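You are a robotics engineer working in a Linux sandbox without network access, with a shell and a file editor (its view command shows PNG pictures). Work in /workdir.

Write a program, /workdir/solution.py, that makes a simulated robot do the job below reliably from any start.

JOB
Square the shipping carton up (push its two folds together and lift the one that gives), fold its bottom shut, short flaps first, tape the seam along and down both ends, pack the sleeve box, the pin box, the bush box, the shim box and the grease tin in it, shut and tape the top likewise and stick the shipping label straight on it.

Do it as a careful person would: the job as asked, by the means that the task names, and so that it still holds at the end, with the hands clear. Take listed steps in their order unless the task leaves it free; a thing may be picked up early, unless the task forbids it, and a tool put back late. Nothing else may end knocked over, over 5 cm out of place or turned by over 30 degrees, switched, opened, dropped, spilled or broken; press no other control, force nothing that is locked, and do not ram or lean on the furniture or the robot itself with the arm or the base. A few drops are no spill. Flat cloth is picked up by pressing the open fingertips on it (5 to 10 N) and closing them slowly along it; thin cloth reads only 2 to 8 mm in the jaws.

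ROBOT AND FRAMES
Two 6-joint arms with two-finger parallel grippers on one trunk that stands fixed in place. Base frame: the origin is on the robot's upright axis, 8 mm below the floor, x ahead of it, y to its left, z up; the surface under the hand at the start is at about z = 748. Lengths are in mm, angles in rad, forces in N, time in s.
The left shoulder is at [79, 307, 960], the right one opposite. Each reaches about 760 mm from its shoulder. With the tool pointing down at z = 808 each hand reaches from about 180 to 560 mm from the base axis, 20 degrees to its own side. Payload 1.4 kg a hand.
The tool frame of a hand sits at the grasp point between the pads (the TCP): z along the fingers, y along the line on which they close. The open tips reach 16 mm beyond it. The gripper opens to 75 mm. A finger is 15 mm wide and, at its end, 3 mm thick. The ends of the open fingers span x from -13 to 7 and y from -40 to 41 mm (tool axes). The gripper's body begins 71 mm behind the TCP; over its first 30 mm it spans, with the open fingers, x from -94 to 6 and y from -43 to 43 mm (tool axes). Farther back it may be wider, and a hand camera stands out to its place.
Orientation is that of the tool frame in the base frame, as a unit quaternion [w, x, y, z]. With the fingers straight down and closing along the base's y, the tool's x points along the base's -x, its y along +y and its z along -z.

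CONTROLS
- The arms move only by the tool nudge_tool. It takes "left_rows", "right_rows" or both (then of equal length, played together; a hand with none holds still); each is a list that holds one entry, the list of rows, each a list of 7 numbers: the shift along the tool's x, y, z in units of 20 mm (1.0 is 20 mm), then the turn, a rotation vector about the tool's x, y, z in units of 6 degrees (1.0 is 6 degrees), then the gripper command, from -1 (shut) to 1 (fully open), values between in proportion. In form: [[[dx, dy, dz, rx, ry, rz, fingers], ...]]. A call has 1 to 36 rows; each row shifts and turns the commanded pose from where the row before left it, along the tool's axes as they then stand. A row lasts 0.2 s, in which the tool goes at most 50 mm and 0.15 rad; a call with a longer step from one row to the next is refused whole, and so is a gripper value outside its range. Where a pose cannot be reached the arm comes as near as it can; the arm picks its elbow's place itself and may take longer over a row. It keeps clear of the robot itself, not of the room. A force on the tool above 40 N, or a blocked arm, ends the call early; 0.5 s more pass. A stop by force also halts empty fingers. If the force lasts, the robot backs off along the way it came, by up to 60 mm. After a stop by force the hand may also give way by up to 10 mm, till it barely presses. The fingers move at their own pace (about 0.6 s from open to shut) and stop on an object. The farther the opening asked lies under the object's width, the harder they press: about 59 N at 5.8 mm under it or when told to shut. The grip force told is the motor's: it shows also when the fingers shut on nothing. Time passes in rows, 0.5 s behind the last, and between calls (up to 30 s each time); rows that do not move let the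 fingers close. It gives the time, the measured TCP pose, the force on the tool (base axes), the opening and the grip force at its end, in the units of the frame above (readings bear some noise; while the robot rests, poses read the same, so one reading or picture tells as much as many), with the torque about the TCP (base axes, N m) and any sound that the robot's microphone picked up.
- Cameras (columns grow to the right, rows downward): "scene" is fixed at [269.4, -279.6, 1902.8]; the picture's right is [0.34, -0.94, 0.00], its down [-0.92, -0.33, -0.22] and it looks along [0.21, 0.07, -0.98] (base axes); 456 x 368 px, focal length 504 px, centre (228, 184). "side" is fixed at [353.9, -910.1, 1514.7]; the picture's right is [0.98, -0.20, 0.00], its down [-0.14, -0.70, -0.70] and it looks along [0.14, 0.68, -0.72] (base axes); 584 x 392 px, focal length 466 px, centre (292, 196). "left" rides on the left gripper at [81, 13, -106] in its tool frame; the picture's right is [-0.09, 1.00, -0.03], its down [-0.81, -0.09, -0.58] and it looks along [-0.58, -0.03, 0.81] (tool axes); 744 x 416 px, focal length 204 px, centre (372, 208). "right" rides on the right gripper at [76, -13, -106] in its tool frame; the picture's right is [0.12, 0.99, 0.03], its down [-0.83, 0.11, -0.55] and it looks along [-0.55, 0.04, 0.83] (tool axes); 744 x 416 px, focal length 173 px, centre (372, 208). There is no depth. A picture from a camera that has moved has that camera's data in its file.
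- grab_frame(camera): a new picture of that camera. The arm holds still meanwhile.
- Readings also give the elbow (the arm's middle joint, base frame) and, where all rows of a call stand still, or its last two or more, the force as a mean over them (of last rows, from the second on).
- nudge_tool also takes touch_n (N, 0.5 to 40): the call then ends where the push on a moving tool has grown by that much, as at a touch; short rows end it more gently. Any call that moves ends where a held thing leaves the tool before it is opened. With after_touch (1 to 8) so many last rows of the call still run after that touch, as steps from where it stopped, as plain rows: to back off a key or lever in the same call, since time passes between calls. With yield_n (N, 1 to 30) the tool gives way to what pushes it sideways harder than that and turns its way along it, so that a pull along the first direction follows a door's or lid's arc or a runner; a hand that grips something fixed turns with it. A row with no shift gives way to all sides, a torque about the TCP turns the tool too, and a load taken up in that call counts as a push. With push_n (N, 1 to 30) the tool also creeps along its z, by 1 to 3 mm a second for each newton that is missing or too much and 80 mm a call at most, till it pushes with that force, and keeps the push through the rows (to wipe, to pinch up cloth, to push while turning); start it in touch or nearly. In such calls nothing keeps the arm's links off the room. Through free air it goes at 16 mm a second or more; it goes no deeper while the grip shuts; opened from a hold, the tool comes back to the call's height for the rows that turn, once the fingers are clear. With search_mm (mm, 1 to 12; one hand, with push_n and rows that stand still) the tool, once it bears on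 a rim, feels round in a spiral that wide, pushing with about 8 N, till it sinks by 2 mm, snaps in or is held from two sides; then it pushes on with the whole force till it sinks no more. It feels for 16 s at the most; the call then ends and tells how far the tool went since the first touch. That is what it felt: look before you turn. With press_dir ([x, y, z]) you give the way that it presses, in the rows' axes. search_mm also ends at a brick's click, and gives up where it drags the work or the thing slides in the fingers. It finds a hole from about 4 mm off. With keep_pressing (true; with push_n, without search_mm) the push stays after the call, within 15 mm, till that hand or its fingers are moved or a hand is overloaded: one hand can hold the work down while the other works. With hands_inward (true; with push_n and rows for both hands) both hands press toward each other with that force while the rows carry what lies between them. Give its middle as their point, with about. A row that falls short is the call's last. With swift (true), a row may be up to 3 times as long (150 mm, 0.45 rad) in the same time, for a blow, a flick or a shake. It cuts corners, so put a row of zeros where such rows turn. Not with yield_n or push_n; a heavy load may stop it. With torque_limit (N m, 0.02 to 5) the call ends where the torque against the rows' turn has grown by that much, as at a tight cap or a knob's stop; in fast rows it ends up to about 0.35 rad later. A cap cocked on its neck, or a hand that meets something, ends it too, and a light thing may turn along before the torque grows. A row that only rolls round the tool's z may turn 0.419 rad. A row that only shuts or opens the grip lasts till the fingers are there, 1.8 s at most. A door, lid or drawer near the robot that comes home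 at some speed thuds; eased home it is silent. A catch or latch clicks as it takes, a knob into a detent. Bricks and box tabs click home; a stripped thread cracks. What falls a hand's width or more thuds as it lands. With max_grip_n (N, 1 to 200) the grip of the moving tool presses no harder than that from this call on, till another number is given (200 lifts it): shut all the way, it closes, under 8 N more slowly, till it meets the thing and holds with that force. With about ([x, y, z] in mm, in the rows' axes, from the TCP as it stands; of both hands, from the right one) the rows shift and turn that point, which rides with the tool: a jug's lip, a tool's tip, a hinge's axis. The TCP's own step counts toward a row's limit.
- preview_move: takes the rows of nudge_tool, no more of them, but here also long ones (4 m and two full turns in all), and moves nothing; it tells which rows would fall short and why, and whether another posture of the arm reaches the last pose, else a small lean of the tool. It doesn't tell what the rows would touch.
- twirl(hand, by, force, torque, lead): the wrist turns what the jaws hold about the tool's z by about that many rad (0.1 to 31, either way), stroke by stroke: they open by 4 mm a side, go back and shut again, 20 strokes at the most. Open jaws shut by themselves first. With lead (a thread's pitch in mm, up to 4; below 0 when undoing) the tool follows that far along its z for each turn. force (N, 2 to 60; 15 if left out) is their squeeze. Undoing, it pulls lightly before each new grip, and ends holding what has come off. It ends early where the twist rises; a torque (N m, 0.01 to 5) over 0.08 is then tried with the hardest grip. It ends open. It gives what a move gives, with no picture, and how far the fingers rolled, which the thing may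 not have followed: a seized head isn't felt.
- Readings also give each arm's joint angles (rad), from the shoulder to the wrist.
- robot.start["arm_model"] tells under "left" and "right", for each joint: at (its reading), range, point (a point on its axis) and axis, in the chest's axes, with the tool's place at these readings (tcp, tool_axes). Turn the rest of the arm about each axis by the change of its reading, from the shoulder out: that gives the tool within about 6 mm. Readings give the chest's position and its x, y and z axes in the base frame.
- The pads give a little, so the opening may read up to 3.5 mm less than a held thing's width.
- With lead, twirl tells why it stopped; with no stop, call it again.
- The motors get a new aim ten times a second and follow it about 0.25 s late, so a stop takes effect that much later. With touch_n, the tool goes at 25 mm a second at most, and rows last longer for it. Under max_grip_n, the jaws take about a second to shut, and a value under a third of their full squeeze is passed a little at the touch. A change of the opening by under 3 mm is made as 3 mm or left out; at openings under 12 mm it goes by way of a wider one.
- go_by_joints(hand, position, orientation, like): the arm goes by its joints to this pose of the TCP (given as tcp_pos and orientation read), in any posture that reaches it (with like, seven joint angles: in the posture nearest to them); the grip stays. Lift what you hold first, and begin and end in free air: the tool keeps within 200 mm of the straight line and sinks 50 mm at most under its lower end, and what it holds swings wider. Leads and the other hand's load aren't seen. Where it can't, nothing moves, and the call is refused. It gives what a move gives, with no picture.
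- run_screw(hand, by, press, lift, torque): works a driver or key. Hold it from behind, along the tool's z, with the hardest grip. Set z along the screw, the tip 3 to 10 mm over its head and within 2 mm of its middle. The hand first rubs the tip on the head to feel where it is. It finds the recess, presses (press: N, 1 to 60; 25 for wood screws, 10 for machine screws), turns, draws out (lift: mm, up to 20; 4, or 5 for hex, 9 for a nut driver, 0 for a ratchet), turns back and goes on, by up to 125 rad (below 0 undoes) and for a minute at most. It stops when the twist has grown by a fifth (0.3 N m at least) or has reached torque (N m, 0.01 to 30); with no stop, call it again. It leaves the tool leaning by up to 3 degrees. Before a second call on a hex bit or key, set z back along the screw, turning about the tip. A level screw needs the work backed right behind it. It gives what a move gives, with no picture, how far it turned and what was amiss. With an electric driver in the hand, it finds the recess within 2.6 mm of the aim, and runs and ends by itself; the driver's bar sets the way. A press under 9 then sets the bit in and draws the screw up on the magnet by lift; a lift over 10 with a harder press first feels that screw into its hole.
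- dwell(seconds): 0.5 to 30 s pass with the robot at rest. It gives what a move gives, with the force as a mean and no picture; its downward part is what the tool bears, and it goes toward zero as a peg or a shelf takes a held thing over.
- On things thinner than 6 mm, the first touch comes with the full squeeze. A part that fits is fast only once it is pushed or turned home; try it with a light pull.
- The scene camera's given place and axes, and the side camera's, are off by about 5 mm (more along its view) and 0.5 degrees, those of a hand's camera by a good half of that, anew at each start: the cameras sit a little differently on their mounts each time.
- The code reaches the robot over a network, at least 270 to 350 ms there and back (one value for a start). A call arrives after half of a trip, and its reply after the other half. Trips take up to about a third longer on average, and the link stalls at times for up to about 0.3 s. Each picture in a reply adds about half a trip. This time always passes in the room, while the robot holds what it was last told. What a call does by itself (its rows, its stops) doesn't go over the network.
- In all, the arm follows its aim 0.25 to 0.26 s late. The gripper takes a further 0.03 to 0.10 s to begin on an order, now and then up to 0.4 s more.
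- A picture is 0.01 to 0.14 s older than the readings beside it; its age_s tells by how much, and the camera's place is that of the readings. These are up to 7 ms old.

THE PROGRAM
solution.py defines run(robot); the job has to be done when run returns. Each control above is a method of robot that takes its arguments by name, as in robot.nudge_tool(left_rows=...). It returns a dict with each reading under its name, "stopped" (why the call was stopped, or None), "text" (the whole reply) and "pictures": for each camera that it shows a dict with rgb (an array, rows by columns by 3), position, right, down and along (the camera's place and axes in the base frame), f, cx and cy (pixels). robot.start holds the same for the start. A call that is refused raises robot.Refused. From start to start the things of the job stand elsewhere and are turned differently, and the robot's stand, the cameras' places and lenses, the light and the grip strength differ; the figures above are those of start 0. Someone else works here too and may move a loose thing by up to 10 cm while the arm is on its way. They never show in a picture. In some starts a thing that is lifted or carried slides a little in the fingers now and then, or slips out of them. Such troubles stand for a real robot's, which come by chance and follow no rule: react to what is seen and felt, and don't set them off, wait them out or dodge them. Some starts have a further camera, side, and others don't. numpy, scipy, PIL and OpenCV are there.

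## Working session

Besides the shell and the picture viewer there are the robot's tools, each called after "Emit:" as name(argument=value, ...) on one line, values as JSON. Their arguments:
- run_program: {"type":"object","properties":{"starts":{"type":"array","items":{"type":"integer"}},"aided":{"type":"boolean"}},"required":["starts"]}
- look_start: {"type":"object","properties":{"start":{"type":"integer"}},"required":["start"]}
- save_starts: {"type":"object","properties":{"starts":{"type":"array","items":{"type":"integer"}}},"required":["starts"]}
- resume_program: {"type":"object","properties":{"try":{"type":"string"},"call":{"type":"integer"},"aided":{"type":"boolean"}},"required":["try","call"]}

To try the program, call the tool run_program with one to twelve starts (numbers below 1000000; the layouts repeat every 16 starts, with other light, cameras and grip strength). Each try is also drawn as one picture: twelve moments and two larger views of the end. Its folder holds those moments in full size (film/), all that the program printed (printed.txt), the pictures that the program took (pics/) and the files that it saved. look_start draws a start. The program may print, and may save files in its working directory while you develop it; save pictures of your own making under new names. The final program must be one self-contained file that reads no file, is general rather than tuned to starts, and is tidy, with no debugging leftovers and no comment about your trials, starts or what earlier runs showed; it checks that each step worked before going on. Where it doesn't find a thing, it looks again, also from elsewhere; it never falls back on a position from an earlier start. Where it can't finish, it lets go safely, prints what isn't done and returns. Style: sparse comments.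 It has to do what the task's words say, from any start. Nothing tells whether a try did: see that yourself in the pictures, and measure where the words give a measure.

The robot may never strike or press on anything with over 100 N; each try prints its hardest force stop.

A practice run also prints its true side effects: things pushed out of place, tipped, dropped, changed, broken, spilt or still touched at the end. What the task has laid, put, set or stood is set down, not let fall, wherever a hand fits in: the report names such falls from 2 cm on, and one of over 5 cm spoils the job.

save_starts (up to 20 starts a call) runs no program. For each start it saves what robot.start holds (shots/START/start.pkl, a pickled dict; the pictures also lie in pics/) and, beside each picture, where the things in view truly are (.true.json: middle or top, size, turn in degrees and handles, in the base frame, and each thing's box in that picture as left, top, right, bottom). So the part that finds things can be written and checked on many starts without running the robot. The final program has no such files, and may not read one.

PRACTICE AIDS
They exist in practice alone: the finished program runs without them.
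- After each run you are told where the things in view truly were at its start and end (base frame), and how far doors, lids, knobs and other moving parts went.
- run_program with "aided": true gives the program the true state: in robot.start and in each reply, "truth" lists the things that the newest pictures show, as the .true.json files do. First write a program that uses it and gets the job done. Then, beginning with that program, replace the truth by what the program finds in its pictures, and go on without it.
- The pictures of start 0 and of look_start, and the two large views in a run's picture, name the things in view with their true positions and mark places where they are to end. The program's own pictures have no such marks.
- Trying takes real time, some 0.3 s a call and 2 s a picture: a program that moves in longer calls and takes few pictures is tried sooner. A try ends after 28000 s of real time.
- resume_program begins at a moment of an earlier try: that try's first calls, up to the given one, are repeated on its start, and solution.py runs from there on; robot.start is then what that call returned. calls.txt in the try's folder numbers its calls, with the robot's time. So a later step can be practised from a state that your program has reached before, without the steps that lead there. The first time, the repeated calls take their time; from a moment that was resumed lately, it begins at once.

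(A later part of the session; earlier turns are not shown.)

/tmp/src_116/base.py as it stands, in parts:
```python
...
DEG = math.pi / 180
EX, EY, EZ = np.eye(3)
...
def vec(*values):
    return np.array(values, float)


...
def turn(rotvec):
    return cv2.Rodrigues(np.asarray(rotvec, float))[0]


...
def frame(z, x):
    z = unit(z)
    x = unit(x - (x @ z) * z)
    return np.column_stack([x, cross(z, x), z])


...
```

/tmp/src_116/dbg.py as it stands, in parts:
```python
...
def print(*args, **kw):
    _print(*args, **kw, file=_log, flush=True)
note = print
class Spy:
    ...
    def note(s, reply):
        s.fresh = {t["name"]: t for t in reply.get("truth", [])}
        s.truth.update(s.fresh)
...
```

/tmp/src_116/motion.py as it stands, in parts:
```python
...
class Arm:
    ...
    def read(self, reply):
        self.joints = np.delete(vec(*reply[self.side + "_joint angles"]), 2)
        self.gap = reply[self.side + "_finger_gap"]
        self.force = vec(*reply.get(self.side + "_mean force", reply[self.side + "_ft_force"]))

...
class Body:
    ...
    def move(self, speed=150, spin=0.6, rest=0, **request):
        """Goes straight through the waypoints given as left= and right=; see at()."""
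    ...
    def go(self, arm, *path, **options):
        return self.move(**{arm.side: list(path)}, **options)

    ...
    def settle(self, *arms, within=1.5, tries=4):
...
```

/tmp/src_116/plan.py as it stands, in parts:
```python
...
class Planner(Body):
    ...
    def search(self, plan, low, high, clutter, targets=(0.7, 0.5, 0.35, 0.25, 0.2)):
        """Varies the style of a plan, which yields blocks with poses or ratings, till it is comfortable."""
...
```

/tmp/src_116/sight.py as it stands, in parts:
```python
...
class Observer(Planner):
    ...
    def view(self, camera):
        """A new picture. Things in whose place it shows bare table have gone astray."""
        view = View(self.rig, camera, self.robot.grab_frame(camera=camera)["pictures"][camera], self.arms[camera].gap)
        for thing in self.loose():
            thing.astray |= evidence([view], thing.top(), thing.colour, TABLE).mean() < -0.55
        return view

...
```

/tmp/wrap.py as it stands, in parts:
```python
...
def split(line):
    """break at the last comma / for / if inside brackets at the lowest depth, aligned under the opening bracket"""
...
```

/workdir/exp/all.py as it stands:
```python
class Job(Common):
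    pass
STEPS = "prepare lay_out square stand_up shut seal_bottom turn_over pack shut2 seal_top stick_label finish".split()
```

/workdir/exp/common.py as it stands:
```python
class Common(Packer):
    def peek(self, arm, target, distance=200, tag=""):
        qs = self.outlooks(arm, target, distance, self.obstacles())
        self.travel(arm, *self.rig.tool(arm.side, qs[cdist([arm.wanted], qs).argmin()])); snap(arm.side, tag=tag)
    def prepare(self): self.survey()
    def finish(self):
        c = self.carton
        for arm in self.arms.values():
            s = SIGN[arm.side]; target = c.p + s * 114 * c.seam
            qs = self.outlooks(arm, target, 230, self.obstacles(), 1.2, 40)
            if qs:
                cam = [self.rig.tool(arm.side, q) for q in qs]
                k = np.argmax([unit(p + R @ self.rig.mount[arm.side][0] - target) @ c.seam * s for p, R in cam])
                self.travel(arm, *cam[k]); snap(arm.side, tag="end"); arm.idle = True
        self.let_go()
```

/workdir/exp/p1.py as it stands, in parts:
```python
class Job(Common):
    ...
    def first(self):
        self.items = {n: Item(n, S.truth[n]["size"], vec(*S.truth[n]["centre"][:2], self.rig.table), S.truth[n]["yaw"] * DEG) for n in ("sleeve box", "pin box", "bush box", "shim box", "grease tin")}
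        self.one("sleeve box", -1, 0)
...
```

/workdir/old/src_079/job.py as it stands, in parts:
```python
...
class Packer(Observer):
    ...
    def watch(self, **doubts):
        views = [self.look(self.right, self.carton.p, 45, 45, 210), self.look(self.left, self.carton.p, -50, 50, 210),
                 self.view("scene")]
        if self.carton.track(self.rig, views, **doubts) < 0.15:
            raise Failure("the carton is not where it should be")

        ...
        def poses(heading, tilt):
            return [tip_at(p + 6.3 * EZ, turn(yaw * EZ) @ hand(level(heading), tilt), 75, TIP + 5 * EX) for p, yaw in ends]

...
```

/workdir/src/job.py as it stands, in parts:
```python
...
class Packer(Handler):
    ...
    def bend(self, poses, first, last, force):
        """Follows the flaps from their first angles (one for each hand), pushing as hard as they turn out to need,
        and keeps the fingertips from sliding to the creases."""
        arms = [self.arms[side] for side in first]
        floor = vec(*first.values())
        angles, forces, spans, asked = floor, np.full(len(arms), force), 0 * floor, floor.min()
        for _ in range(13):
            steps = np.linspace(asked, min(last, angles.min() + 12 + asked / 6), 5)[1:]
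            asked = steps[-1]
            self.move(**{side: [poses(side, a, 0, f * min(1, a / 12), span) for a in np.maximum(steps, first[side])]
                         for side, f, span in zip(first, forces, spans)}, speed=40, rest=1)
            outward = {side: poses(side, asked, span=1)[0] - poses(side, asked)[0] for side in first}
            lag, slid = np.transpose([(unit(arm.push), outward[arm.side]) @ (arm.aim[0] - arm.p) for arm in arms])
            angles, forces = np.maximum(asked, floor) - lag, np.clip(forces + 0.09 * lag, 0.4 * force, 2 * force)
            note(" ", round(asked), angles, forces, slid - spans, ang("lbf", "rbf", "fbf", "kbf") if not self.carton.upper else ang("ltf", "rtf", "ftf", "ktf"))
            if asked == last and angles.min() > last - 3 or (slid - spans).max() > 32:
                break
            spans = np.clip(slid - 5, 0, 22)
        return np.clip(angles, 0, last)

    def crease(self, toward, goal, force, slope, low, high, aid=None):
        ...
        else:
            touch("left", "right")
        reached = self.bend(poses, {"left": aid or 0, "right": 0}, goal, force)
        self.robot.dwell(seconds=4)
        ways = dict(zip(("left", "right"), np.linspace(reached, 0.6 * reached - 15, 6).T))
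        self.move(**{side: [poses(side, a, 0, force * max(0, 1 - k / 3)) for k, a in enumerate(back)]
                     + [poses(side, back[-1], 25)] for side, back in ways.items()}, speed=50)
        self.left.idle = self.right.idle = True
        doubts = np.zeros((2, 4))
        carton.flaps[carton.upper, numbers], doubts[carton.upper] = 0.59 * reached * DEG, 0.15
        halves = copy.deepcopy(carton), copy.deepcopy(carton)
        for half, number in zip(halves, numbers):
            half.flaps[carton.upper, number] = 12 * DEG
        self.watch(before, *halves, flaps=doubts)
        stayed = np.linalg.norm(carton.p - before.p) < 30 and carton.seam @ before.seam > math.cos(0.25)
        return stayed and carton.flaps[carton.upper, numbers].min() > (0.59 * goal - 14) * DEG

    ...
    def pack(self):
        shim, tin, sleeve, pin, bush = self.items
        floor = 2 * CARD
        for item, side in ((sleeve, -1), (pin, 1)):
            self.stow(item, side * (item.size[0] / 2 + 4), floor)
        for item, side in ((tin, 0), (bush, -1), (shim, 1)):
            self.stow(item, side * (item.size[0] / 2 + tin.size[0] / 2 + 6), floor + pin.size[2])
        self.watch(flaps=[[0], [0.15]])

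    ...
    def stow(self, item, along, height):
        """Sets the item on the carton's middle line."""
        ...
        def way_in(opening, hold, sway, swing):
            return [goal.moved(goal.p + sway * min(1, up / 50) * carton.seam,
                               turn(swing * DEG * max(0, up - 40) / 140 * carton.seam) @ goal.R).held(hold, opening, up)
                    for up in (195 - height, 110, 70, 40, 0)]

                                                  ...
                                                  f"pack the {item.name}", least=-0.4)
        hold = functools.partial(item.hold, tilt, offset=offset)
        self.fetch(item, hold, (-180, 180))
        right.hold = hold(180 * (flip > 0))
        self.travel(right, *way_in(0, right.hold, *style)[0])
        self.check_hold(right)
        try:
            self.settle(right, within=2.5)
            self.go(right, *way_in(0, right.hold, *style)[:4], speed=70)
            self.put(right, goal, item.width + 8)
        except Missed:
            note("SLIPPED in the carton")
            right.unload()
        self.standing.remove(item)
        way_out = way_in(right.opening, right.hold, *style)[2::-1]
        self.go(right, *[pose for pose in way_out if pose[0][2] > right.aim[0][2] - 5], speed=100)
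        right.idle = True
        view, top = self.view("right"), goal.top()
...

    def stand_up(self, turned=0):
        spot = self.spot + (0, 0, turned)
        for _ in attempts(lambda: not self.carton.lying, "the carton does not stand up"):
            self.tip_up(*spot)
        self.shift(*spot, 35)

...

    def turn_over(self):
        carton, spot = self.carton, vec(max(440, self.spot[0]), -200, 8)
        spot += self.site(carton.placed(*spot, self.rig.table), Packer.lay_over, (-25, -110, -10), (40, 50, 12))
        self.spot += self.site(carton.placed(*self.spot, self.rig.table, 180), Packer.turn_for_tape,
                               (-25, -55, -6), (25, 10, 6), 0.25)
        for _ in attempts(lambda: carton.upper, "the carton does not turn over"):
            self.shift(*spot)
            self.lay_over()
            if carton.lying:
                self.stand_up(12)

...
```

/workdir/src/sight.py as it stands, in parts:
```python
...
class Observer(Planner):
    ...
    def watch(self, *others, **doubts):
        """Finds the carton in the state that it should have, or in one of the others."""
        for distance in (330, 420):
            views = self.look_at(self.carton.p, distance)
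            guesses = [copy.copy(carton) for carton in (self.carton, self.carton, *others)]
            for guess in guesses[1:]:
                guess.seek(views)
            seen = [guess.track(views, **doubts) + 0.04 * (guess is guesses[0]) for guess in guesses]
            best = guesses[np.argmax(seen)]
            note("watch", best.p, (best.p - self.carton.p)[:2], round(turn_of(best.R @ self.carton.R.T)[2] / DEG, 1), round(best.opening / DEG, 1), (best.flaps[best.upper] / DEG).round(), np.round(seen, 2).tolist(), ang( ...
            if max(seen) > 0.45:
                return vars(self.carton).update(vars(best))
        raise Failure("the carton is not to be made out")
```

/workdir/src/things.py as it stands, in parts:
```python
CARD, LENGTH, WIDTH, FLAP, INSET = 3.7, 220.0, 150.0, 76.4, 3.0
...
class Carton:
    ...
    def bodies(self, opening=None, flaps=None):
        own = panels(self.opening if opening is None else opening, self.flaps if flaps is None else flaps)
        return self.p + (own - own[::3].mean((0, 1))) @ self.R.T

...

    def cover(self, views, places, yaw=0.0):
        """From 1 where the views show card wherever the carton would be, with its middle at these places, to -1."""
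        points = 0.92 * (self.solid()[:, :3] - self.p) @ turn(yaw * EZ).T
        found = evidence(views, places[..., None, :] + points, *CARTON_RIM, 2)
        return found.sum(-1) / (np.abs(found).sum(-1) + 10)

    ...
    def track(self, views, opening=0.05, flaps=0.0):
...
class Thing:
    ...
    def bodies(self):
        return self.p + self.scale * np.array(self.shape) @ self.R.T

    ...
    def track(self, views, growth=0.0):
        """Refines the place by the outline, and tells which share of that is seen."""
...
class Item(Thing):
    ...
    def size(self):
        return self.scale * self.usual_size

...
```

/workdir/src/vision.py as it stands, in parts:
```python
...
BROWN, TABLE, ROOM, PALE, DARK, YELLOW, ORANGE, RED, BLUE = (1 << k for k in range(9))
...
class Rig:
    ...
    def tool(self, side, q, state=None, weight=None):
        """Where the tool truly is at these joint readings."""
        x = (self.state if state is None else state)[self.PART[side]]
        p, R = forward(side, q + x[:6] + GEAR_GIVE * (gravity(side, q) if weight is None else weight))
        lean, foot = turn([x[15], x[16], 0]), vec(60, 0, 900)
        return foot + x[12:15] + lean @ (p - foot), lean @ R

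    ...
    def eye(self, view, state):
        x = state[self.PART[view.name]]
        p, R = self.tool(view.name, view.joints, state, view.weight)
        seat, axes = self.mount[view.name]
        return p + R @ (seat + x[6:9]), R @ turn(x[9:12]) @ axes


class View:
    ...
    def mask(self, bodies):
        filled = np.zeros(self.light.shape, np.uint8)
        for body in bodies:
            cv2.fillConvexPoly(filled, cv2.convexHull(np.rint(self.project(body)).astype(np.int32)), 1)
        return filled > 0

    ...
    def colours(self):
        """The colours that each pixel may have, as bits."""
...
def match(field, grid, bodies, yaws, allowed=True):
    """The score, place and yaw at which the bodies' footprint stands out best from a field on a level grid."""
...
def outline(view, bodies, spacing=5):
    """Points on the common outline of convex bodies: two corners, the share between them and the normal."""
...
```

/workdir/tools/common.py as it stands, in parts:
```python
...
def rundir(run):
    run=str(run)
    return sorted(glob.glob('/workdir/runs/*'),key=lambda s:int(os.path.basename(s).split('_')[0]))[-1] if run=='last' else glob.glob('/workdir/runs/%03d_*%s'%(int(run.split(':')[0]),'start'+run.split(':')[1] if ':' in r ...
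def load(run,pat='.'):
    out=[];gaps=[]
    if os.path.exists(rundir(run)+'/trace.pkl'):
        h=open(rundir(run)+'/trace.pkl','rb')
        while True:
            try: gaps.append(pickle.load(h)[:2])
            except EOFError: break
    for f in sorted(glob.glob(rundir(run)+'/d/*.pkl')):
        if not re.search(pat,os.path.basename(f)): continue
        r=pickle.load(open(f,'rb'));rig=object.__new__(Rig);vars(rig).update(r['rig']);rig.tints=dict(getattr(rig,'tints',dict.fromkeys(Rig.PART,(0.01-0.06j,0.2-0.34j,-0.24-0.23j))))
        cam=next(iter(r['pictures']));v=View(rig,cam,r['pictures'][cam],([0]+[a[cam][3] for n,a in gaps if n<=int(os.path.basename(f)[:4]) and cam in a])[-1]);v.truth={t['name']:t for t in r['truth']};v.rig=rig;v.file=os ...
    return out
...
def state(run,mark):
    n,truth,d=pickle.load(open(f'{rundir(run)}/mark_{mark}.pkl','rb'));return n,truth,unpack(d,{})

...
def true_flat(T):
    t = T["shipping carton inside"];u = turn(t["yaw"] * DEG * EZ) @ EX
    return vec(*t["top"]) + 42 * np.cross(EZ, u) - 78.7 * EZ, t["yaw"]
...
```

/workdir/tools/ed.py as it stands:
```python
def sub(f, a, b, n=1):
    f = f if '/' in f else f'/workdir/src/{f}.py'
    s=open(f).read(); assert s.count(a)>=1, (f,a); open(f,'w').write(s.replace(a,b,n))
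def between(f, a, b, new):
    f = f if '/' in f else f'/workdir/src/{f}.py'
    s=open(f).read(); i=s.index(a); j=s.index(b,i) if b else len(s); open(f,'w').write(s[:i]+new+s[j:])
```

View /workdir/v/m.png

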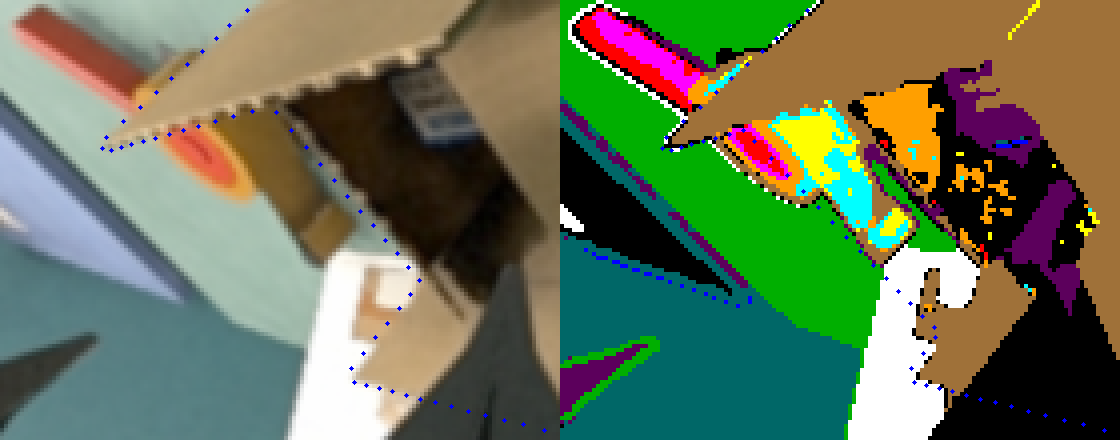

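```bash
cd /workdir && grep -n "watch" runs/115_*/log.txt | head -3 | cut -c1-140; ls runs/115_*/d | head -4 | tr '\n' ' '; ls runs/115_*/ | tr '\n' ' '; cat > /tmp/w.py <<'E'
exec(open('/workdir/tools/common.py').read())
import itertools
def test(J,V):
    c=J.carton
    for d in (0.15,0.07,0.05):
        out=[]
        for f in ((60,60),(12,60),(60,12),(0,0)):
            g=copy.deepcopy(c);g.flaps[1,1::2]=vec(*f)*DEG;s=g.track(V,flaps=vec([0]*4,[d]*4));out.append(f"{s:.2f} {(g.flaps[1,1::2]/DEG).round()}")
        print(d,*out)
J=state('118:235','fail')[2]
for p in ('0655|0657','0674|0676'): test(J,load('118:235',p))
test(state('118:235','pack')[2],load('118:235','0618|0620'))
V=load('115')[:2];test(state('107:210','pack')[2],V)
test(state('118:236','pack')[2],load('118:236','0606|0608'))
E
OMP_NUM_THREADS=1 python3 /tmp/w.py
```

```text
8:watch [ 414.7 -177.2  790.1] [0.5 0. ] 0.2 92.5 [ 0. 20.  1. 10.] [0.81, 0.79, 0.74, 0.77, 0.77] w=92.2 in  tilt 90
16:watch [ 415.1 -176.6  790.1] [0.4 0.6] 0.1 92.2 [ 1. 60.  0. 60.] [0.84, 0.8, 0.72, 0.77, 0.76] w=92.2 in  tilt 90
33:watch [ 415.  -179.5  790.1] [-0.1 -2.9] 0.1 90.6 [51. 88. 51. 88.] [0.85, 0.8, 0.44, 0.48, 0.8] w=90.6 in  tilt 90
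0542_right.pkl 0544_left.pkl 0564_right.pkl 0566_left.pkl calls.txt d film film.png log.txt mark_again.pkl mark_shut2.pkl pics printed.txt solution.py text.txt trace.pkl 0.15 0.73 [34. 61.] 0.72 [32. 61.] 0.66 [34. 13.] 0.62 [22. -1.]
0.07 0.71 [60. 60.] 0.67 [18. 60.] 0.62 [60. 12.] 0.59 [1. 0.]
0.05 0.71 [60. 60.] 0.69 [12. 60.] 0.63 [60. 13.] 0.58 [1. 0.]
0.15 0.75 [35. 60.] 0.78 [33. 60.] 0.66 [35. 12.] 0.69 [2. 2.]
0.07 0.76 [60. 60.] 0.72 [18. 60.] 0.65 [60. 12.] 0.69 [1. 2.]
0.05 0.76 [60. 60.] 0.76 [15. 60.] 0.68 [60. 12.] 0.69 [-0.  2.]
0.15 0.71 [33. 60.] 0.72 [30. 60.] 0.67 [33. 12.] 0.59 [2. 6.]
0.07 0.72 [60. 60.] 0.74 [12. 60.] 0.67 [60. 12.] 0.63 [2. 0.]
0.05 0.72 [60. 60.] 0.73 [12. 60.] 0.65 [60. 12.] 0.63 [2. 1.]
0.15 0.71 [60. 60.] 0.74 [20. 60.] 0.74 [60. 10.] 0.76 [7. 9.]
0.07 0.70 [60. 60.] 0.74 [19. 60.] 0.75 [60. 10.] 0.74 [4. 9.]
0.05 0.70 [60. 60.] 0.74 [19. 60.] 0.74 [60. 10.] 0.75 [3. 8.]
0.15 0.75 [60. 60.] 0.74 [ 9. 60.] 0.80 [60. 37.] 0.78 [ 7. 37.]
0.07 0.77 [60. 60.] 0.74 [18. 60.] 0.82 [60. 36.] 0.73 [4. 3.]
0.05 0.78 [60. 60.] 0.74 [12. 60.] 0.81 [60. 30.] 0.74 [3. 2.]
```

```bash
cd /workdir && cat > /tmp/fl2.py <<'E'
import glob,re,numpy as np
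np.set_printoptions(precision=1,suppress=True,linewidth=200)
rows={}
for f in sorted(glob.glob('/workdir/runs/*/log.txt')):
    a=f.split('/')[3].replace('_start',':')
    if int(a[:3])<100: continue
    L=open(f).read().split('\n');cur=[]
    for k,l in enumerate(L):
        if re.match(r'  \d+ \[',l) and re.search('l[tb]f=',l):
            b=[[float(v) for v in s.split()] for s in re.findall(r'\[([^\],]*)\]',l)]
            if len(b[0])==2: cur.append((int(l.split()[0]),*b[0],*b[1]))
        elif cur:
            C=np.array(cur);rows.setdefault((cur[-1][0],'ltf' in L[k-1]),[]).append((a,len(C),C[-1,1:3].min(),*C[-1,3:],*C[:,3:].min(0)));cur=[]
for k,v in rows.items():
    E=np.array([x[1:] for x in v]);print(k,len(E));print(np.nanpercentile(E,[0,15,50,100],axis=0))
    print([(x[0],x[2],min(x[3:5])) for x in v if min(x[3:5])<(2.6 if k[0]==90 else 2.1) or x[2]<k[0]-3])
E
python3 /tmp/fl2.py
```

```text
(150, False) 31
[[  7.  149.6   1.6   2.3   1.5   2.3]
 [  8.  150.9   1.9   2.5   1.8   2.5]
 [  8.  151.9   2.    2.7   2.    2.7]
 [  8.  153.9   2.4   3.1   2.4   3.1]]
[('100:80', np.float64(151.8), np.float64(2.0)), ('100:84', np.float64(152.6), np.float64(1.8)), ('100:87', np.float64(152.2), np.float64(2.0)), ('101:86', np.float64(152.9), np.float64(1.8)), ('101:92', np.float64(151.4), np.float64(2.0)), ('102:109', np.float64(151.3), np.float64(1.9)), ('102:97', np.float64(151.6), np.float64(2.0)), ('104:104', np.float64(152.3), np.float64(2.0)), ('104:5003', np.float64(151.2), np.float64(1.8)), ('104:5011', np.float64(152.0), np.float64(1.9)), ('104:97', np.float64(149.7), np.float64(1.9)), ('107:210', np.float64(151.9), np.float64(2.0)), ('107:213', np.float64(152.5), np.float64(2.0)), ('118:233', np.float64(153.2), np.float64(1.9)), ('118:235', np.float64(150.9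), np.float64(1.6)), ('118:237', np.float64(153.0), np.float64(1.8))]
(90, False) 31
[[ 6.  88.6  4.7  4.8  3.6  4.8]
 [ 6.  90.3  4.8  5.1  3.9  5. ]
 [ 6.  91.9  5.1  5.3  4.1  5.1]
 [ 7.  94.3  5.7  5.8  4.7  5.3]]
[]
(102, True) 38
[[  1.   74.9   1.6   1.5   1.6   1.5]
 [  6.  103.3   2.1   2.1   2.1   1.9]
 [  6.  104.7   2.6   3.1   2.6   2.9]
 [ 13.  106.6   8.2   8.2   3.9   3.8]]
[('100:87', np.float64(104.7), np.float64(1.8)), ('101:92', np.float64(104.6), np.float64(2.0)), ('101:94', np.float64(104.7), np.float64(1.9)), ('102:109', np.float64(104.8), np.float64(1.9)), ('102:94', np.float64(92.2), np.float64(1.5)), ('104:5007', np.float64(93.3), np.float64(1.5)), ('115:210', np.float64(104.9), np.float64(1.9)), ('118:235', np.float64(103.5), np.float64(1.6)), ('118:235', np.float64(103.5), np.float64(1.6)), ('118:236', np.float64(80.2), np.float64(8.2)), ('118:236', np.float64(74.9), np.float64(8.2))]
(90, True) 32
[[ 6.  87.2  4.   4.2  2.1  4.2]
 [ 7.  88.5  4.4  4.7  3.1  4.7]
 [ 8.  91.4  4.9  5.2  3.8  5.2]
 [12.  95.2  6.7  9.7  5.5  6. ]]
[]
(42, True) 1
[[ 5.  31.6  3.8  3.4  2.3  2.1]
 [ 5.  31.6  3.8  3.4  2.3  2.1]
 [ 5.  31.6  3.8  3.4  2.3  2.1]
 [ 5.  31.6  3.8  3.4  2.3  2.1]]
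[('115:210', np.float64(31.6), np.float64(3.4))]
```

```bash
cd /workdir && cat > /tmp/cv.py <<'E'
exec(open('/workdir/tools/common.py').read())
def wedge(c,views,k,angle):
    flaps=c.flaps.copy();flaps[c.upper,k]=angle
    flap=c.bodies(flaps=flaps)[3*k+1+c.upper]
    col=np.concatenate([v.colours[v.mask([flap])&~v.mask(c.bodies())] for v in views])
    return (col&BROWN>0).sum(),((col&(ROOM|PALE)>0)&(col&BROWN==0)).sum()
out=[]
for f in sorted(glob.glob('/workdir/runs/*/mark_pack.pkl'))[int(sys.argv[1])::2]:
    d=os.path.dirname(f);a=os.path.basename(d).replace('_start',':')
    if int(a[:3])<98: continue
    ns=sorted(int(os.path.basename(x)[:4]) for x in glob.glob(d+'/d/*'))
    for m,short,end in (('stand_up',88,'bottom'),('pack',60,'top')):
        if not os.path.exists(f'{d}/mark_{m}.pkl'): continue
        n,T,J=state(a,m);i=sum(k<=n for k in ns)-2;c0=J.carton
        for j in range(3):
            if i<0 or i+2*j+2>len(ns): break
            V=load(a,'^(%04d|%04d)'%tuple(ns[i+2*j:i+2*j+2]));t={**V[0].truth,**V[1].truth}
            tr=[t.get(f'shipping carton {w} {end} flap',{}).get('now',np.nan) for w in ('front','right','back','left')]
            s,l=np.nanmax(tr[1::2]+[-9]),np.nanmax(tr[::2]+[-9])
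            if min(s,l)<-8 or (j==1 and s<30) or (j==2 and l<30): break
            for ks,exp in ([((1,3),(0,short,0,short))] if j<2 else [])+([((0,2),(52,88,52,88))] if j else []):
                c=copy.deepcopy(c0);c.flaps[c.upper]=vec(*exp)*DEG;dd=np.zeros((2,4));dd[c.upper]=.05;seen=c.track(V,flaps=dd)
                for k in ks: out.append((a,end,k,(s if k%2 else l)>30,seen,c.flaps[c.upper,k]/DEG-exp[k],[wedge(c,V,k,(exp[k]-x)*DEG) for x in (20,35,50)]))
pickle.dump(out,open(f'/tmp/cv{sys.argv[1]}.pkl','wb'))
E
export OMP_NUM_THREADS=1; (python3 /tmp/cv.py 0 & python3 /tmp/cv.py 1; wait); cat > /tmp/cv2.py <<'E'
import pickle,numpy as np
np.set_printoptions(precision=2,suppress=True,linewidth=200)
O=pickle.load(open('/tmp/cv0.pkl','rb'))+pickle.load(open('/tmp/cv1.pkl','rb'))
for end in ('bottom','top'):
  for k in range(4):
    for folded in (True,False):
        S=[o for o in O if o[1:4]==(end,k,folded)];W=np.array([o[6] for o in S]);r=W[...,0]/(W.sum(-1)+60)
        print(end,k,'folded' if folded else 'up    ',len(S),'seen %.2f'%min(o[4] for o in S),'dev %.0f'%max(abs(o[5]) for o in S),*(np.percentile(r,(100,90),axis=0) if folded else np.percentile(r,(0,10,50),axis=0)))
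E
python3 /tmp/cv2.py
```

```text
bottom 0 folded 38 seen 0.73 dev 5 [0.18 0.17 0.21] [0.09 0.08 0.04]
bottom 0 up     38 seen 0.37 dev 5 [0.09 0.16 0.54] [0.2  0.45 0.77] [0.43 0.82 0.94]
bottom 1 folded 38 seen 0.70 dev 5 [0.24 0.23 0.25] [0.1  0.18 0.15]
bottom 1 up     38 seen 0.41 dev 0 [0. 0. 0.] [0.   0.03 0.1 ] [0.   0.54 0.79]
bottom 2 folded 38 seen 0.73 dev 1 [0.14 0.17 0.21] [0.09 0.1  0.11]
bottom 2 up     38 seen 0.37 dev 4 [0.75 0.9  0.93] [0.8  0.91 0.94] [0.85 0.93 0.97]
bottom 3 folded 38 seen 0.70 dev 4 [0.1  0.1  0.11] [0.01 0.02 0.01]
bottom 3 up     38 seen 0.41 dev 3 [0.   0.   0.03] [0.   0.   0.69] [0.02 0.1  0.79]
top 0 folded 36 seen 0.77 dev 4 [0.26 0.21 0.18] [0.09 0.08 0.08]
top 0 up     38 seen 0.26 dev 2 [0.12 0.78 0.9 ] [0.57 0.87 0.95] [0.76 0.93 0.97]
top 1 folded 38 seen 0.66 dev 0 [0.4  0.4  0.33] [0.05 0.09 0.15]
top 1 up     38 seen 0.39 dev 5 [0.88 0.92 0.93] [0.9  0.93 0.94] [0.92 0.94 0.95]
top 2 folded 36 seen 0.77 dev 3 [0.22 0.2  0.24] [0.1  0.06 0.06]
top 2 up     38 seen 0.26 dev 2 [0.   0.07 0.06] [0.1  0.17 0.43] [0.24 0.39 0.92]
top 3 folded 38 seen 0.66 dev 0 [0.85 0.53 0.35] [0.01 0.01 0.  ]
top 3 up     38 seen 0.39 dev 0 [0. 0. 0.] [0.   0.   0.03] [0.   0.   0.13]
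```

```bash
cd /workdir && python3 - <<'E'
exec(open('/workdir/tools/ed.py').read())
sub('sight','''                return vars(self.carton).update(vars(best))
''','''                vars(self.carton).update(vars(best))
                return views
''')
sub('things','''    def cover(self, views''','''    def check_flap(self, views, number):
        """Takes an upper flap to stand as far up as the views show card beyond the carton's outline."""
        beyond, flaps = [~view.mask(self.bodies()) for view in views], self.flaps.copy()
        for angle in np.arange(flaps[self.upper, number], -0.1, -0.3)[2:]:
            flaps[self.upper, number] = angle
            flap = self.bodies(flaps=flaps)[3 * number + 1 + self.upper]
            colours = np.concatenate([view.colours[view.mask([flap]) & part] for view, part in zip(views, beyond)])
            if np.count_nonzero(colours & BROWN) > 0.65 * np.count_nonzero(colours & (BROWN | ROOM | PALE)) + 40:
                self.flaps = flaps.copy()

    def cover(self, views''')
between('job','''        doubts = np.zeros((2, 4))
        carton.flaps[carton.upper, numbers], doubts''','''        stayed = np.linalg.norm(carton.p - before.p)''','''        carton.flaps[carton.upper, numbers] = 0.59 * reached * DEG
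        views = self.watch(before, flaps=0.05 * np.eye(2)[:, [carton.upper]])
        for number in numbers:
            carton.check_flap(views, number)
        note("  flaps", carton.flaps[carton.upper] / DEG)
''')
sub('job','''            self.move(**{side: [poses(side, a, 0, f * min(1, a / 12), span) for a in np.maximum(steps, first[side])]
                         for side, f, span in zip(first, forces, spans)}, speed=40, rest=1)
''','''            if self.move(**{side: [poses(side, a, 0, f * min(1, a / 12), span) for a in np.maximum(steps, first[side])]
                            for side, f, span in zip(first, forces, spans)}, speed=40, rest=1):
                break
''')
E
cat tools/ed.py; sed -n '/def crease/,/def hold_down/p' src/job.py | tail -22
```

```text
def sub(f, a, b, n=1):
    f = f if '/' in f else f'/workdir/src/{f}.py'
    s=open(f).read(); assert s.count(a)>=1, (f,a); open(f,'w').write(s.replace(a,b,n))
def between(f, a, b, new):
    f = f if '/' in f else f'/workdir/src/{f}.py'
    s=open(f).read(); i=s.index(a); j=s.index(b,i) if b else len(s); open(f,'w').write(s[:i]+new+s[j:])
            self.bend(poses, {"left": 0}, aid, force)
            carton.flaps[carton.upper, numbers[0]] = aid * DEG
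            self.go(self.right, at(push=NO_PUSH), away, speed=70)
            note("away", ang("ltf", "rtf", "ftf", "ktf"))
            touch("right")
        else:
            touch("left", "right")
        reached = self.bend(poses, {"left": aid or 0, "right": 0}, goal, force)
        self.robot.dwell(seconds=4)
        ways = dict(zip(("left", "right"), np.linspace(reached, 0.6 * reached - 15, 6).T))
        self.move(**{side: [poses(side, a, 0, force * max(0, 1 - k / 3)) for k, a in enumerate(back)]
                     + [poses(side, back[-1], 25)] for side, back in ways.items()}, speed=50)
        self.left.idle = self.right.idle = True
        carton.flaps[carton.upper, numbers] = 0.59 * reached * DEG
        views = self.watch(before, flaps=0.05 * np.eye(2)[:, [carton.upper]])
        for number in numbers:
            carton.check_flap(views, number)
        note("  flaps", carton.flaps[carton.upper] / DEG)
        stayed = np.linalg.norm(carton.p - before.p) < 30 and carton.seam @ before.seam > math.cos(0.25)
        return stayed and carton.flaps[carton.upper, numbers].min() > (0.59 * goal - 14) * DEG

    def hold_down(self, number, angle, helpers):
```

```bash
cd /workdir && cat > tools/drops.py <<'E'
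"""true fall of each item at its release in the carton, and final gaps"""
exec(open('/workdir/tools/common.py').read())
rows=[];fin=[]
for f in sorted(glob.glob('/workdir/runs/*/mark_pack.pkl')):
    d=os.path.dirname(f);a=os.path.basename(d).replace('_start',':')
    if int(a[:3])<int(sys.argv[1]) or not os.path.exists(d+'/mark_turn_over.pkl'): continue
    n0=state(a,'turn_over')[0];n1,T,J=state(a,'pack');tr=[];truth={}
    with open(d+'/trace.pkl','rb') as h:
        while True:
            try: n,arms,fresh=pickle.load(h)
            except EOFError: break
            truth={**truth,**fresh}
            if n0<n<=n1 and 'right' in arms: tr.append((n,arms['right'],truth))
    def loc(t,name):
        c=t['shipping carton inside'];u=turn(c['yaw']*DEG*EZ)@EX;u*=-np.sign(u[1]);return (vec(*t[name]['centre'])-c['top'])@frame(EZ,u)
    shim,tin,sleeve,pin,bush=J.items
    goal={sleeve:-(sleeve.size[0]/2+4),pin:pin.size[0]/2+4,tin:0,bush:-(bush.size[0]/2+tin.size[0]/2+6),shim:shim.size[0]/2+tin.size[0]/2+6}
    for it in J.items:
        ks=[k for k in range(3,len(tr)-1) if tr[k][1][3]>tr[k-1][1][3]+3 and np.abs(loc(tr[k][2],it.name)[:2]).max()<100]
        if not ks: continue
        k=ks[0];P=[loc(tr[j][2],it.name) for j in (k-1,k+1,-1)]
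        rows.append((a,it.name,tr[k][0],P[0][0]-goal[it],P[0][1],P[0][2]-P[2][2],P[2][0]-P[0][0],tr[k-1][2][it.name].get('tilt',0)))
for it in J.items:
    A=np.array([r[3:] for r in rows if r[1]==it.name]);print(it.name[:5],len(A),'along across fall moved tilt: mean',A.mean(0),'sd',A.std(0),'max',np.abs(A).max(0))
for r in rows:
    if r[5]>8 or abs(r[3])>11: print(r[0],r[1][:4],r[2],np.round(r[3:]).astype(int),end=' | ')
E
OMP_NUM_THREADS=1 python3 tools/drops.py 95
```

```text
shim  41 along across fall moved tilt: mean [ 2.3  0.1  1.  -0.2  4.2] sd [ 5.3  4.2  3.2  1.7 12.3] max [28.  15.3 16.  10.3 71. ]
greas 41 along across fall moved tilt: mean [ 1.2 -0.4  0.2  1.5  0.5] sd [4.2 2.7 0.5 2.3 0.5] max [11.   7.1  1.   6.9  1. ]
sleev 41 along across fall moved tilt: mean [ 2.8 -1.6  0.3 -0.1  0.5] sd [3.8 2.4 0.6 0.6 0.7] max [11.7  6.4  3.   1.6  3. ]
pin b 41 along across fall moved tilt: mean [3.7 0.2 0.8 0.3 1.4] sd [3.  2.8 3.1 0.9 5.2] max [10.3  6.6 20.   5.3 34. ]
bush  41 along across fall moved tilt: mean [ 3.9 -0.3  2.8  0.5 10. ] sd [ 5.3  2.6  4.5  1.3 13. ] max [15.4  6.1 15.   4.1 56. ]
097:46 bush 647 [-3  3 12  1 26] | 098:63 shim 611 [-1  8 13 -4 19] | 099:65 bush 490 [10  1 10  3 18] | 099:75 slee 427 [11 -3  0  1  0] | 099:78 shim 584 [-1  2 16  0 26] | 100:69 bush 487 [ 5  2 13  3 25] | 100:82 bush 463 [ 3  5 11  4 21] | 100:87 bush 487 [15  1 -1 -2  0] | 104:5001 bush 513 [15  2  6  1 12] | 104:5003 bush 560 [-12   0  15   0  33] | 104:5007 pin  446 [ 6  0 20  5 34] | 104:97 bush 534 [14  2  8  0 15] | 107:210 bush 466 [ 3  0  9  3 15] | 107:213 bush 507 [13  1  0  0  1] | 116:222 bush 544 [ 4  2 11  4 19] | 118:233 slee 481 [12 -5  0  0  0] | 118:233 bush 606 [12 -6  2  1  4] | 118:236 shim 572 [ 28  12   3 -10  71] | 
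```

```bash
cd /workdir && cat > /tmp/t2.py <<'E'
exec(open('/workdir/tools/common.py').read())
for a,name,N in [x.split(',') for x in sys.argv[1:]]:
    N=int(N);J=state(a,'pack')[2];truth={};it=[i for i in J.items if i.name.startswith(name)][0];print(a,it.name,it.size,[l for l in open(rundir(a)+'/log.txt') if l.startswith('pack the '+it.name)][-1][17:52])
    with open(rundir(a)+'/trace.pkl','rb') as h:
        while True:
            try: n,arms,fresh=pickle.load(h)
            except EOFError: break
            truth={**truth,**fresh}
            if N-9<=n<=N+1 and 'right' in arms:
                c=truth['shipping carton inside'];u=turn(c['yaw']*DEG*EZ)@EX;u*=-np.sign(u[1]);F=frame(EZ,u)
                p=J.rig.tool('right',arms['right'][0])[0];w=J.rig.tool('right',arms['right'][1])[0]
                print(' ',n,'item',((vec(*truth[it.name]['centre'])-c['top'])@F).round().astype(int),truth[it.name].get('tilt'),'tcp',((p-J.carton.p+42*EZ)@F).round().astype(int),'lag',((p-w)@F).round().astype(int),'tin',round((vec(*truth['grease tin']['centre'])-c['top'])@u),[truth[f'shipping carton {s} top flap']['now'] for s in ('left','right')])
E
python3 /tmp/t2.py 116:222,bush,544 097:46,bush,647 099:78,shim,584
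```

```text
bottom 0 folded 38 seen 0.73 dev 5 [0.18 0.17 0.21] [0.09 0.08 0.04]
bottom 0 up     38 seen 0.37 dev 5 [0.09 0.16 0.54] [0.2  0.45 0.77] [0.43 0.82 0.94]
bottom 1 folded 38 seen 0.70 dev 5 [0.24 0.23 0.25] [0.1  0.18 0.15]
bottom 1 up     38 seen 0.41 dev 0 [0. 0. 0.] [0.   0.03 0.1 ] [0.   0.54 0.79]
bottom 2 folded 38 seen 0.73 dev 1 [0.14 0.17 0.21] [0.09 0.1  0.11]
bottom 2 up     38 seen 0.37 dev 4 [0.75 0.9  0.93] [0.8  0.91 0.94] [0.85 0.93 0.97]
bottom 3 folded 38 seen 0.70 dev 4 [0.1  0.1  0.11] [0.01 0.02 0.01]
bottom 3 up     38 seen 0.41 dev 3 [0.   0.   0.03] [0.   0.   0.69] [0.02 0.1  0.79]
top 0 folded 36 seen 0.77 dev 4 [0.26 0.21 0.18] [0.09 0.08 0.08]
top 0 up     38 seen 0.26 dev 2 [0.12 0.78 0.9 ] [0.57 0.87 0.95] [0.76 0.93 0.97]
top 1 folded 38 seen 0.66 dev 0 [0.4  0.4  0.33] [0.05 0.09 0.15]
top 1 up     38 seen 0.39 dev 5 [0.88 0.92 0.93] [0.9  0.93 0.94] [0.92 0.94 0.95]
top 2 folded 36 seen 0.77 dev 3 [0.22 0.2  0.24] [0.1  0.06 0.06]
top 2 up     38 seen 0.26 dev 2 [0.   0.07 0.06] [0.1  0.17 0.43] [0.24 0.39 0.92]
top 3 folded 38 seen 0.66 dev 0 [0.85 0.53 0.35] [0.01 0.01 0.  ]
top 3 up     38 seen 0.39 dev 0 [0. 0. 0.] [0.   0.   0.03] [0.   0.   0.13]Traceback (most recent call last):
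  File "/tmp/t2.py", line 1, in <module>
    exec(open('/workdir/tools/common.py').read())
    ~~~~^^^^^^^^^^^^^^^^^^^^^^^^^^^^^^^^^^^^^^^^^
  File "<string>", line 24, in <module>
  File "<string>", line 236, in <module>
  File "<string>", line 242, in Gun
  File "<string>", line 63, in turn
AttributeError: module 'cv2' has no attribute 'Rodrigues'
```

```bash
cd /workdir && mv /tmp/cv2.py /tmp/wedge_stats.py; rm -rf /tmp/__pycache__; python3 /tmp/t2.py 116:222,bush,544 097:46,bush,647 099:78,shim,584
```

```text
116:222 bush box [70.6 55.6 34.2]  [ 8.  -1.  -0.5  9.9 16. ] 0.7 

  535 item [-253   49   26] 1 tcp [-248   41   42] lag [  3  -4 -10] tin 1 [-0.7, -0.0]
  536 item [-52  -6 199] 12 tcp [-58  -9 214] lag [ 0  0 -7] tin 1 [-0.7, -0.0]
  538 item [-52  -6 206] 13 tcp [-58 -10 220] lag [ 0 -1 -1] tin 1 [-0.7, -0.0]
  539 item [-57  -6  83] 1 tcp [-65  -5  98] lag [ 1 -5 -5] tin 1 [-0.7, -0.0]
  540 item [-62   2  61] 21 tcp [-74   1  74] lag [0 1 1] tin 2 [-0.7, -0.0]
  541 item [-62   2  58] 20 tcp [-74   1  70] lag [0 2 9] tin 3 [-0.7, -0.0]
  542 item [-62   2  57] 20 tcp [-73   1  70] lag [0 2 9] tin 3 [-0.7, -0.0]
  543 item [-62   2  57] 19 tcp [-73   1  70] lag [1 0 1] tin 3 [-0.7, -0.0]
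  544 item [-58   2  46] 0 tcp [-72   1  70] lag [1 0 1] tin 4 [-0.7, -0.0]
  545 item [-58   2  46] 0 tcp [-71  -3 110] lag [ 2 -4 -2] tin 4 [-0.7, -0.0]
097:46 bush box [68.9 54.3 33.4]  [ 9.7 -0.9 -0.5  7.5  9.2] 0.67 

  638 item [-62  -1  80] 1 tcp [-66  -3  99] lag [ 0 -3 -4] tin -7 [-1.4, -1.5]
  639 item [-66   1  63] 21 tcp [-76   0  81] lag [-3 -1  8] tin -7 [-1.4, -1.5]
  640 item [-67   3  59] 26 tcp [-75   1  76] lag [-2  0  3] tin -6 [-1.4, -1.5]
  641 item [-67   3  59] 26 tcp [-75   1  76] lag [-3  1  3] tin -6 [-1.4, -1.5]
  642 item [-67   3  59] 26 tcp [-75   1  76] lag [-3  1  3] tin -5 [-1.4, -1.5]
  643 item [-67   3  59] 26 tcp [-75   1  76] lag [-3  1  3] tin -5 [-1.4, -1.5]
  644 item [-67   3  58] 26 tcp [-75   1  75] lag [-3  1 14] tin -5 [-1.4, -1.5]
  645 item [-67   3  58] 26 tcp [-76   2  75] lag [-3  1 14] tin -5 [-1.4, -1.5]
  646 item [-68   3  58] 26 tcp [-78   2  77] lag [-2  0  2] tin -5 [-1.4, -1.5]
  647 item [-67   3  46] 0 tcp [-79   1  77] lag [-3 -1  2] tin -5 [-1.4, -1.5]
  648 item [-67   3  46] 0 tcp [-76  -4 116] lag [ 0 -5 -1] tin -5 [-1.4, -1.5]
099:78 shim box [63.8 46.8 27.7]  [ 9.   1.  -1.  -3.9  9.1] 0.34 0.
  575 item [58 -1 86] 0 tcp [ 66   1 100] lag [-2  0  2] tin 2 [0.0, -0.0]
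  576 item [60  0 63] 15 tcp [74  3 76] lag [3 1 8] tin 2 [0.0, -0.0]
  577 item [60  0 57] 25 tcp [73  3 69] lag [2 2 2] tin 2 [0.0, -0.0]
  578 item [61  0 56] 26 tcp [72  2 68] lag [1 1 1] tin 2 [0.0, -0.0]
  579 item [61  0 56] 26 tcp [72  2 68] lag [1 1 1] tin 2 [0.0, -0.0]
  580 item [61  0 56] 26 tcp [73  3 68] lag [2 2 1] tin 2 [0.0, -0.0]
  581 item [61  1 56] 26 tcp [73  3 67] lag [ 2  1 12] tin 2 [0.0, -0.0]
  582 item [61  1 56] 26 tcp [73  3 67] lag [ 2  2 12] tin 2 [0.0, -0.0]
  583 item [62  2 59] 26 tcp [74  4 71] lag [1 1 4] tin 2 [0.0, -0.0]
  584 item [61  1 43] 0 tcp [75  4 71] lag [2 1 4] tin 1 [0.0, -0.0]
  585 item [61  1 43] 0 tcp [ 73  -2 109] lag [ 1 -5 -1] tin 1 [0.0, -0.0]
```

```bash
cd /workdir && python3 - <<'E'
exec(open('/workdir/tools/ed.py').read())
sub('job','''            self.stow(item, side * (item.size[0] / 2 + 4), floor)
''','''            self.stow(item, side * (item.size[0] / 2 + 7), floor)
''')
sub('job','''        floor = 2 * CARD
''','''        floor, gap = 2 * CARD, (LENGTH - bush.size[0] - tin.size[0] - shim.size[0]) / 4
''')
sub('job','tin.size[0] / 2 + 6), floor','tin.size[0] / 2 + gap), floor')
sub('job','sway * min(1, up / 50) * carton.seam','sway * (up > 40) * carton.seam')
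sub('job','''            self.go(right, *way_in(0, right.hold, *style)[:4], speed=70)
''','''            self.go(right, *way_in(0, right.hold, *style)[:4], speed=70, rest=1)
            self.settle(right, within=2)
''')
E
cat dry.py | head -70; cat dryall ds
```

```text
#!/usr/bin/env python3
"""dry.py L[/M]... : ideal rehearsal of the whole job on layout L (things) with table pose of layout M; -v verbose"""
exec(open('/workdir/tools/db.py').read())
import traceback
V='-v' in sys.argv
fit=lambda views,shape,guess,*a,**k:(np.array(guess,float),.8)
ang=inhand=lambda *a:''
snap=lambda *a,**k:0;evidence=lambda *a:np.ones(1)
Thing.seek=Carton.seek=lambda *a:.6
class FakeView:
    def __init__(s,rig,name): s.rig,s.name=rig,name
    colours=np.full((2,2),RED)
    def mask(s,b): return s.colours>0
class P(Packer):
    def prepare(s): pass
    def finish(s): s.let_go()
    def pin_down(s,*a): return super().pin_down(*a[:2],False)
    heard=property(lambda s:11*['rip']+['snap'],lambda s,v:0)
    def view(s,c): return FakeView(s.rig,c)
    def take(s,arm,thing,hold):
        arm.floor=thing.width;super().take(arm,thing,hold)
    def put(s,arm,*a):
        super().put(arm,*a);arm.floor=0
exec(open('/workdir/tools/stubs.py').read())
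def read(s,reply,old=Arm.read):
    old(s,reply);s.gap=max(s.gap,getattr(s,'floor',0))
Arm.read=read
def check(arm,*a,step=Arm.step):
    o=step(arm,*a);m=margin(arm.wanted)
    if m<0 and step_name not in flagged: flagged.add(step_name);out.append(f'REACH:{step_name}:{arm.side[0]}:'+traceback.extract_stack()[-5].name+np.array2string(arm.wanted,precision=2))
    return o
Arm.step=check
def note(*a):
    if len(a)==4 and isinstance(a[2],float) and isinstance(a[3],str) and ' ' in a[0]:
        if V: print(*a,flush=True)
        w=a[0].split()
        if w[0]=='move' and w[2]!='carton': out.append(w[2][:2].upper()+('' if a[2]>.5 else '%d'%(10*a[2])))
        elif w[0]!='take' or a[2]<.5: out.append(w[0][:3]+('' if a[2]>.7 else '%d'%(10*a[2])))
    elif a and isinstance(a[0],str) and a[0] in('site','cannot'): out.append(f'{a[0]}{a[1]}{a[2]}')
    elif a and isinstance(a[0],str) and a[0]=='travel again': out.append('AGAIN')
if os.environ.get('X'): exec(open(os.environ['X']).read())
import cProfile,pstats;PR=cProfile.Profile()
if '-p' in sys.argv: PR.enable()
for L in [a for a in sys.argv[1:] if a[0]!='-']:
    J=scene(int(L.split(':')[1])%16 if ':' in L else int(L.split('/')[0]),P);out=[];flagged=set();t0=time.time()
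    if '/' in L:
        p,R,_=DB[int(L.split('/')[1])]['things']['table'];p=vec(*p[:2],J.bench.p[2]);D=R@J.bench.R.T;o=J.bench.p
        for t in J.standing: t.p,t.R=p+D@(t.p-o),D@t.R
    names=open('/workdir/exp/all.py').read().split('"')[-2].split();opt=dict(a[2:].split('=',1) for a in sys.argv if a[:2]=='--');key='/tmp/dry/'+L.replace('/','_')+'_'
    os.makedirs('/tmp/dry',exist_ok=True);J.robot.start={};J.robot.r.pop('pictures');J.last=J.robot.r
    if ':' in L:
        r,st,mk=L.split(':');bot=J.robot;vars(J).update(vars(state(f'{r}:{st}',mk)[2]));J.robot=bot;J.last=bot.r
        for a in J.arms.values(): a.floor=a.load.width if a.load else 0
        names=names[names.index(opt.pop('from')):] if 'from' in opt else names[names.index(mk)+1:]
        if 'do' in opt: exec(opt['do'])
    if 'from' in opt: J=pickle.load(open(key+opt['from'],'rb'));names=names[names.index(opt['from']):]
    if 'to' in opt: names=names[:names.index(opt['to'])+1]
    try:
        for step_name in names:
            pickle.dump(J,open(key+step_name,'wb'));getattr(J,step_name.rstrip('2'))()
    except Failure as e: out.append(f'FAIL {step_name}: {e}')
    except Exception as e: out.append(f'CRASH {step_name}: {e!r} line {traceback.extract_tb(e.__traceback__)[-1][1:3]}')
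    tile([plot(J,L,.4)],1,key+'end.png',gamma=1)
    print(L,*out,f"{J.robot.n}c {J.robot.r['time_s']:.0f}s cpu{time.time()-t0:.0f}",flush=True)
if '-p' in sys.argv: pstats.Stats(PR).sort_stats('cumtime').print_stats('<string>',24)
#!/bin/bash
export OMP_NUM_THREADS=1
printf '%s\n' ${@:-$(seq 0 15)} | xargs -P2 -n1 /workdir/dry.py 2>&1 | sort -n
#!/bin/bash
awk '{printf "%s:%s%s%s%s ", $1, $(NF-1), (/FAIL/?"\n"$0"\n":""), (/AGAIN/?"AGAIN":""), (/REACH/?"REACH":"")}' /tmp/dryall.txt; echo
```

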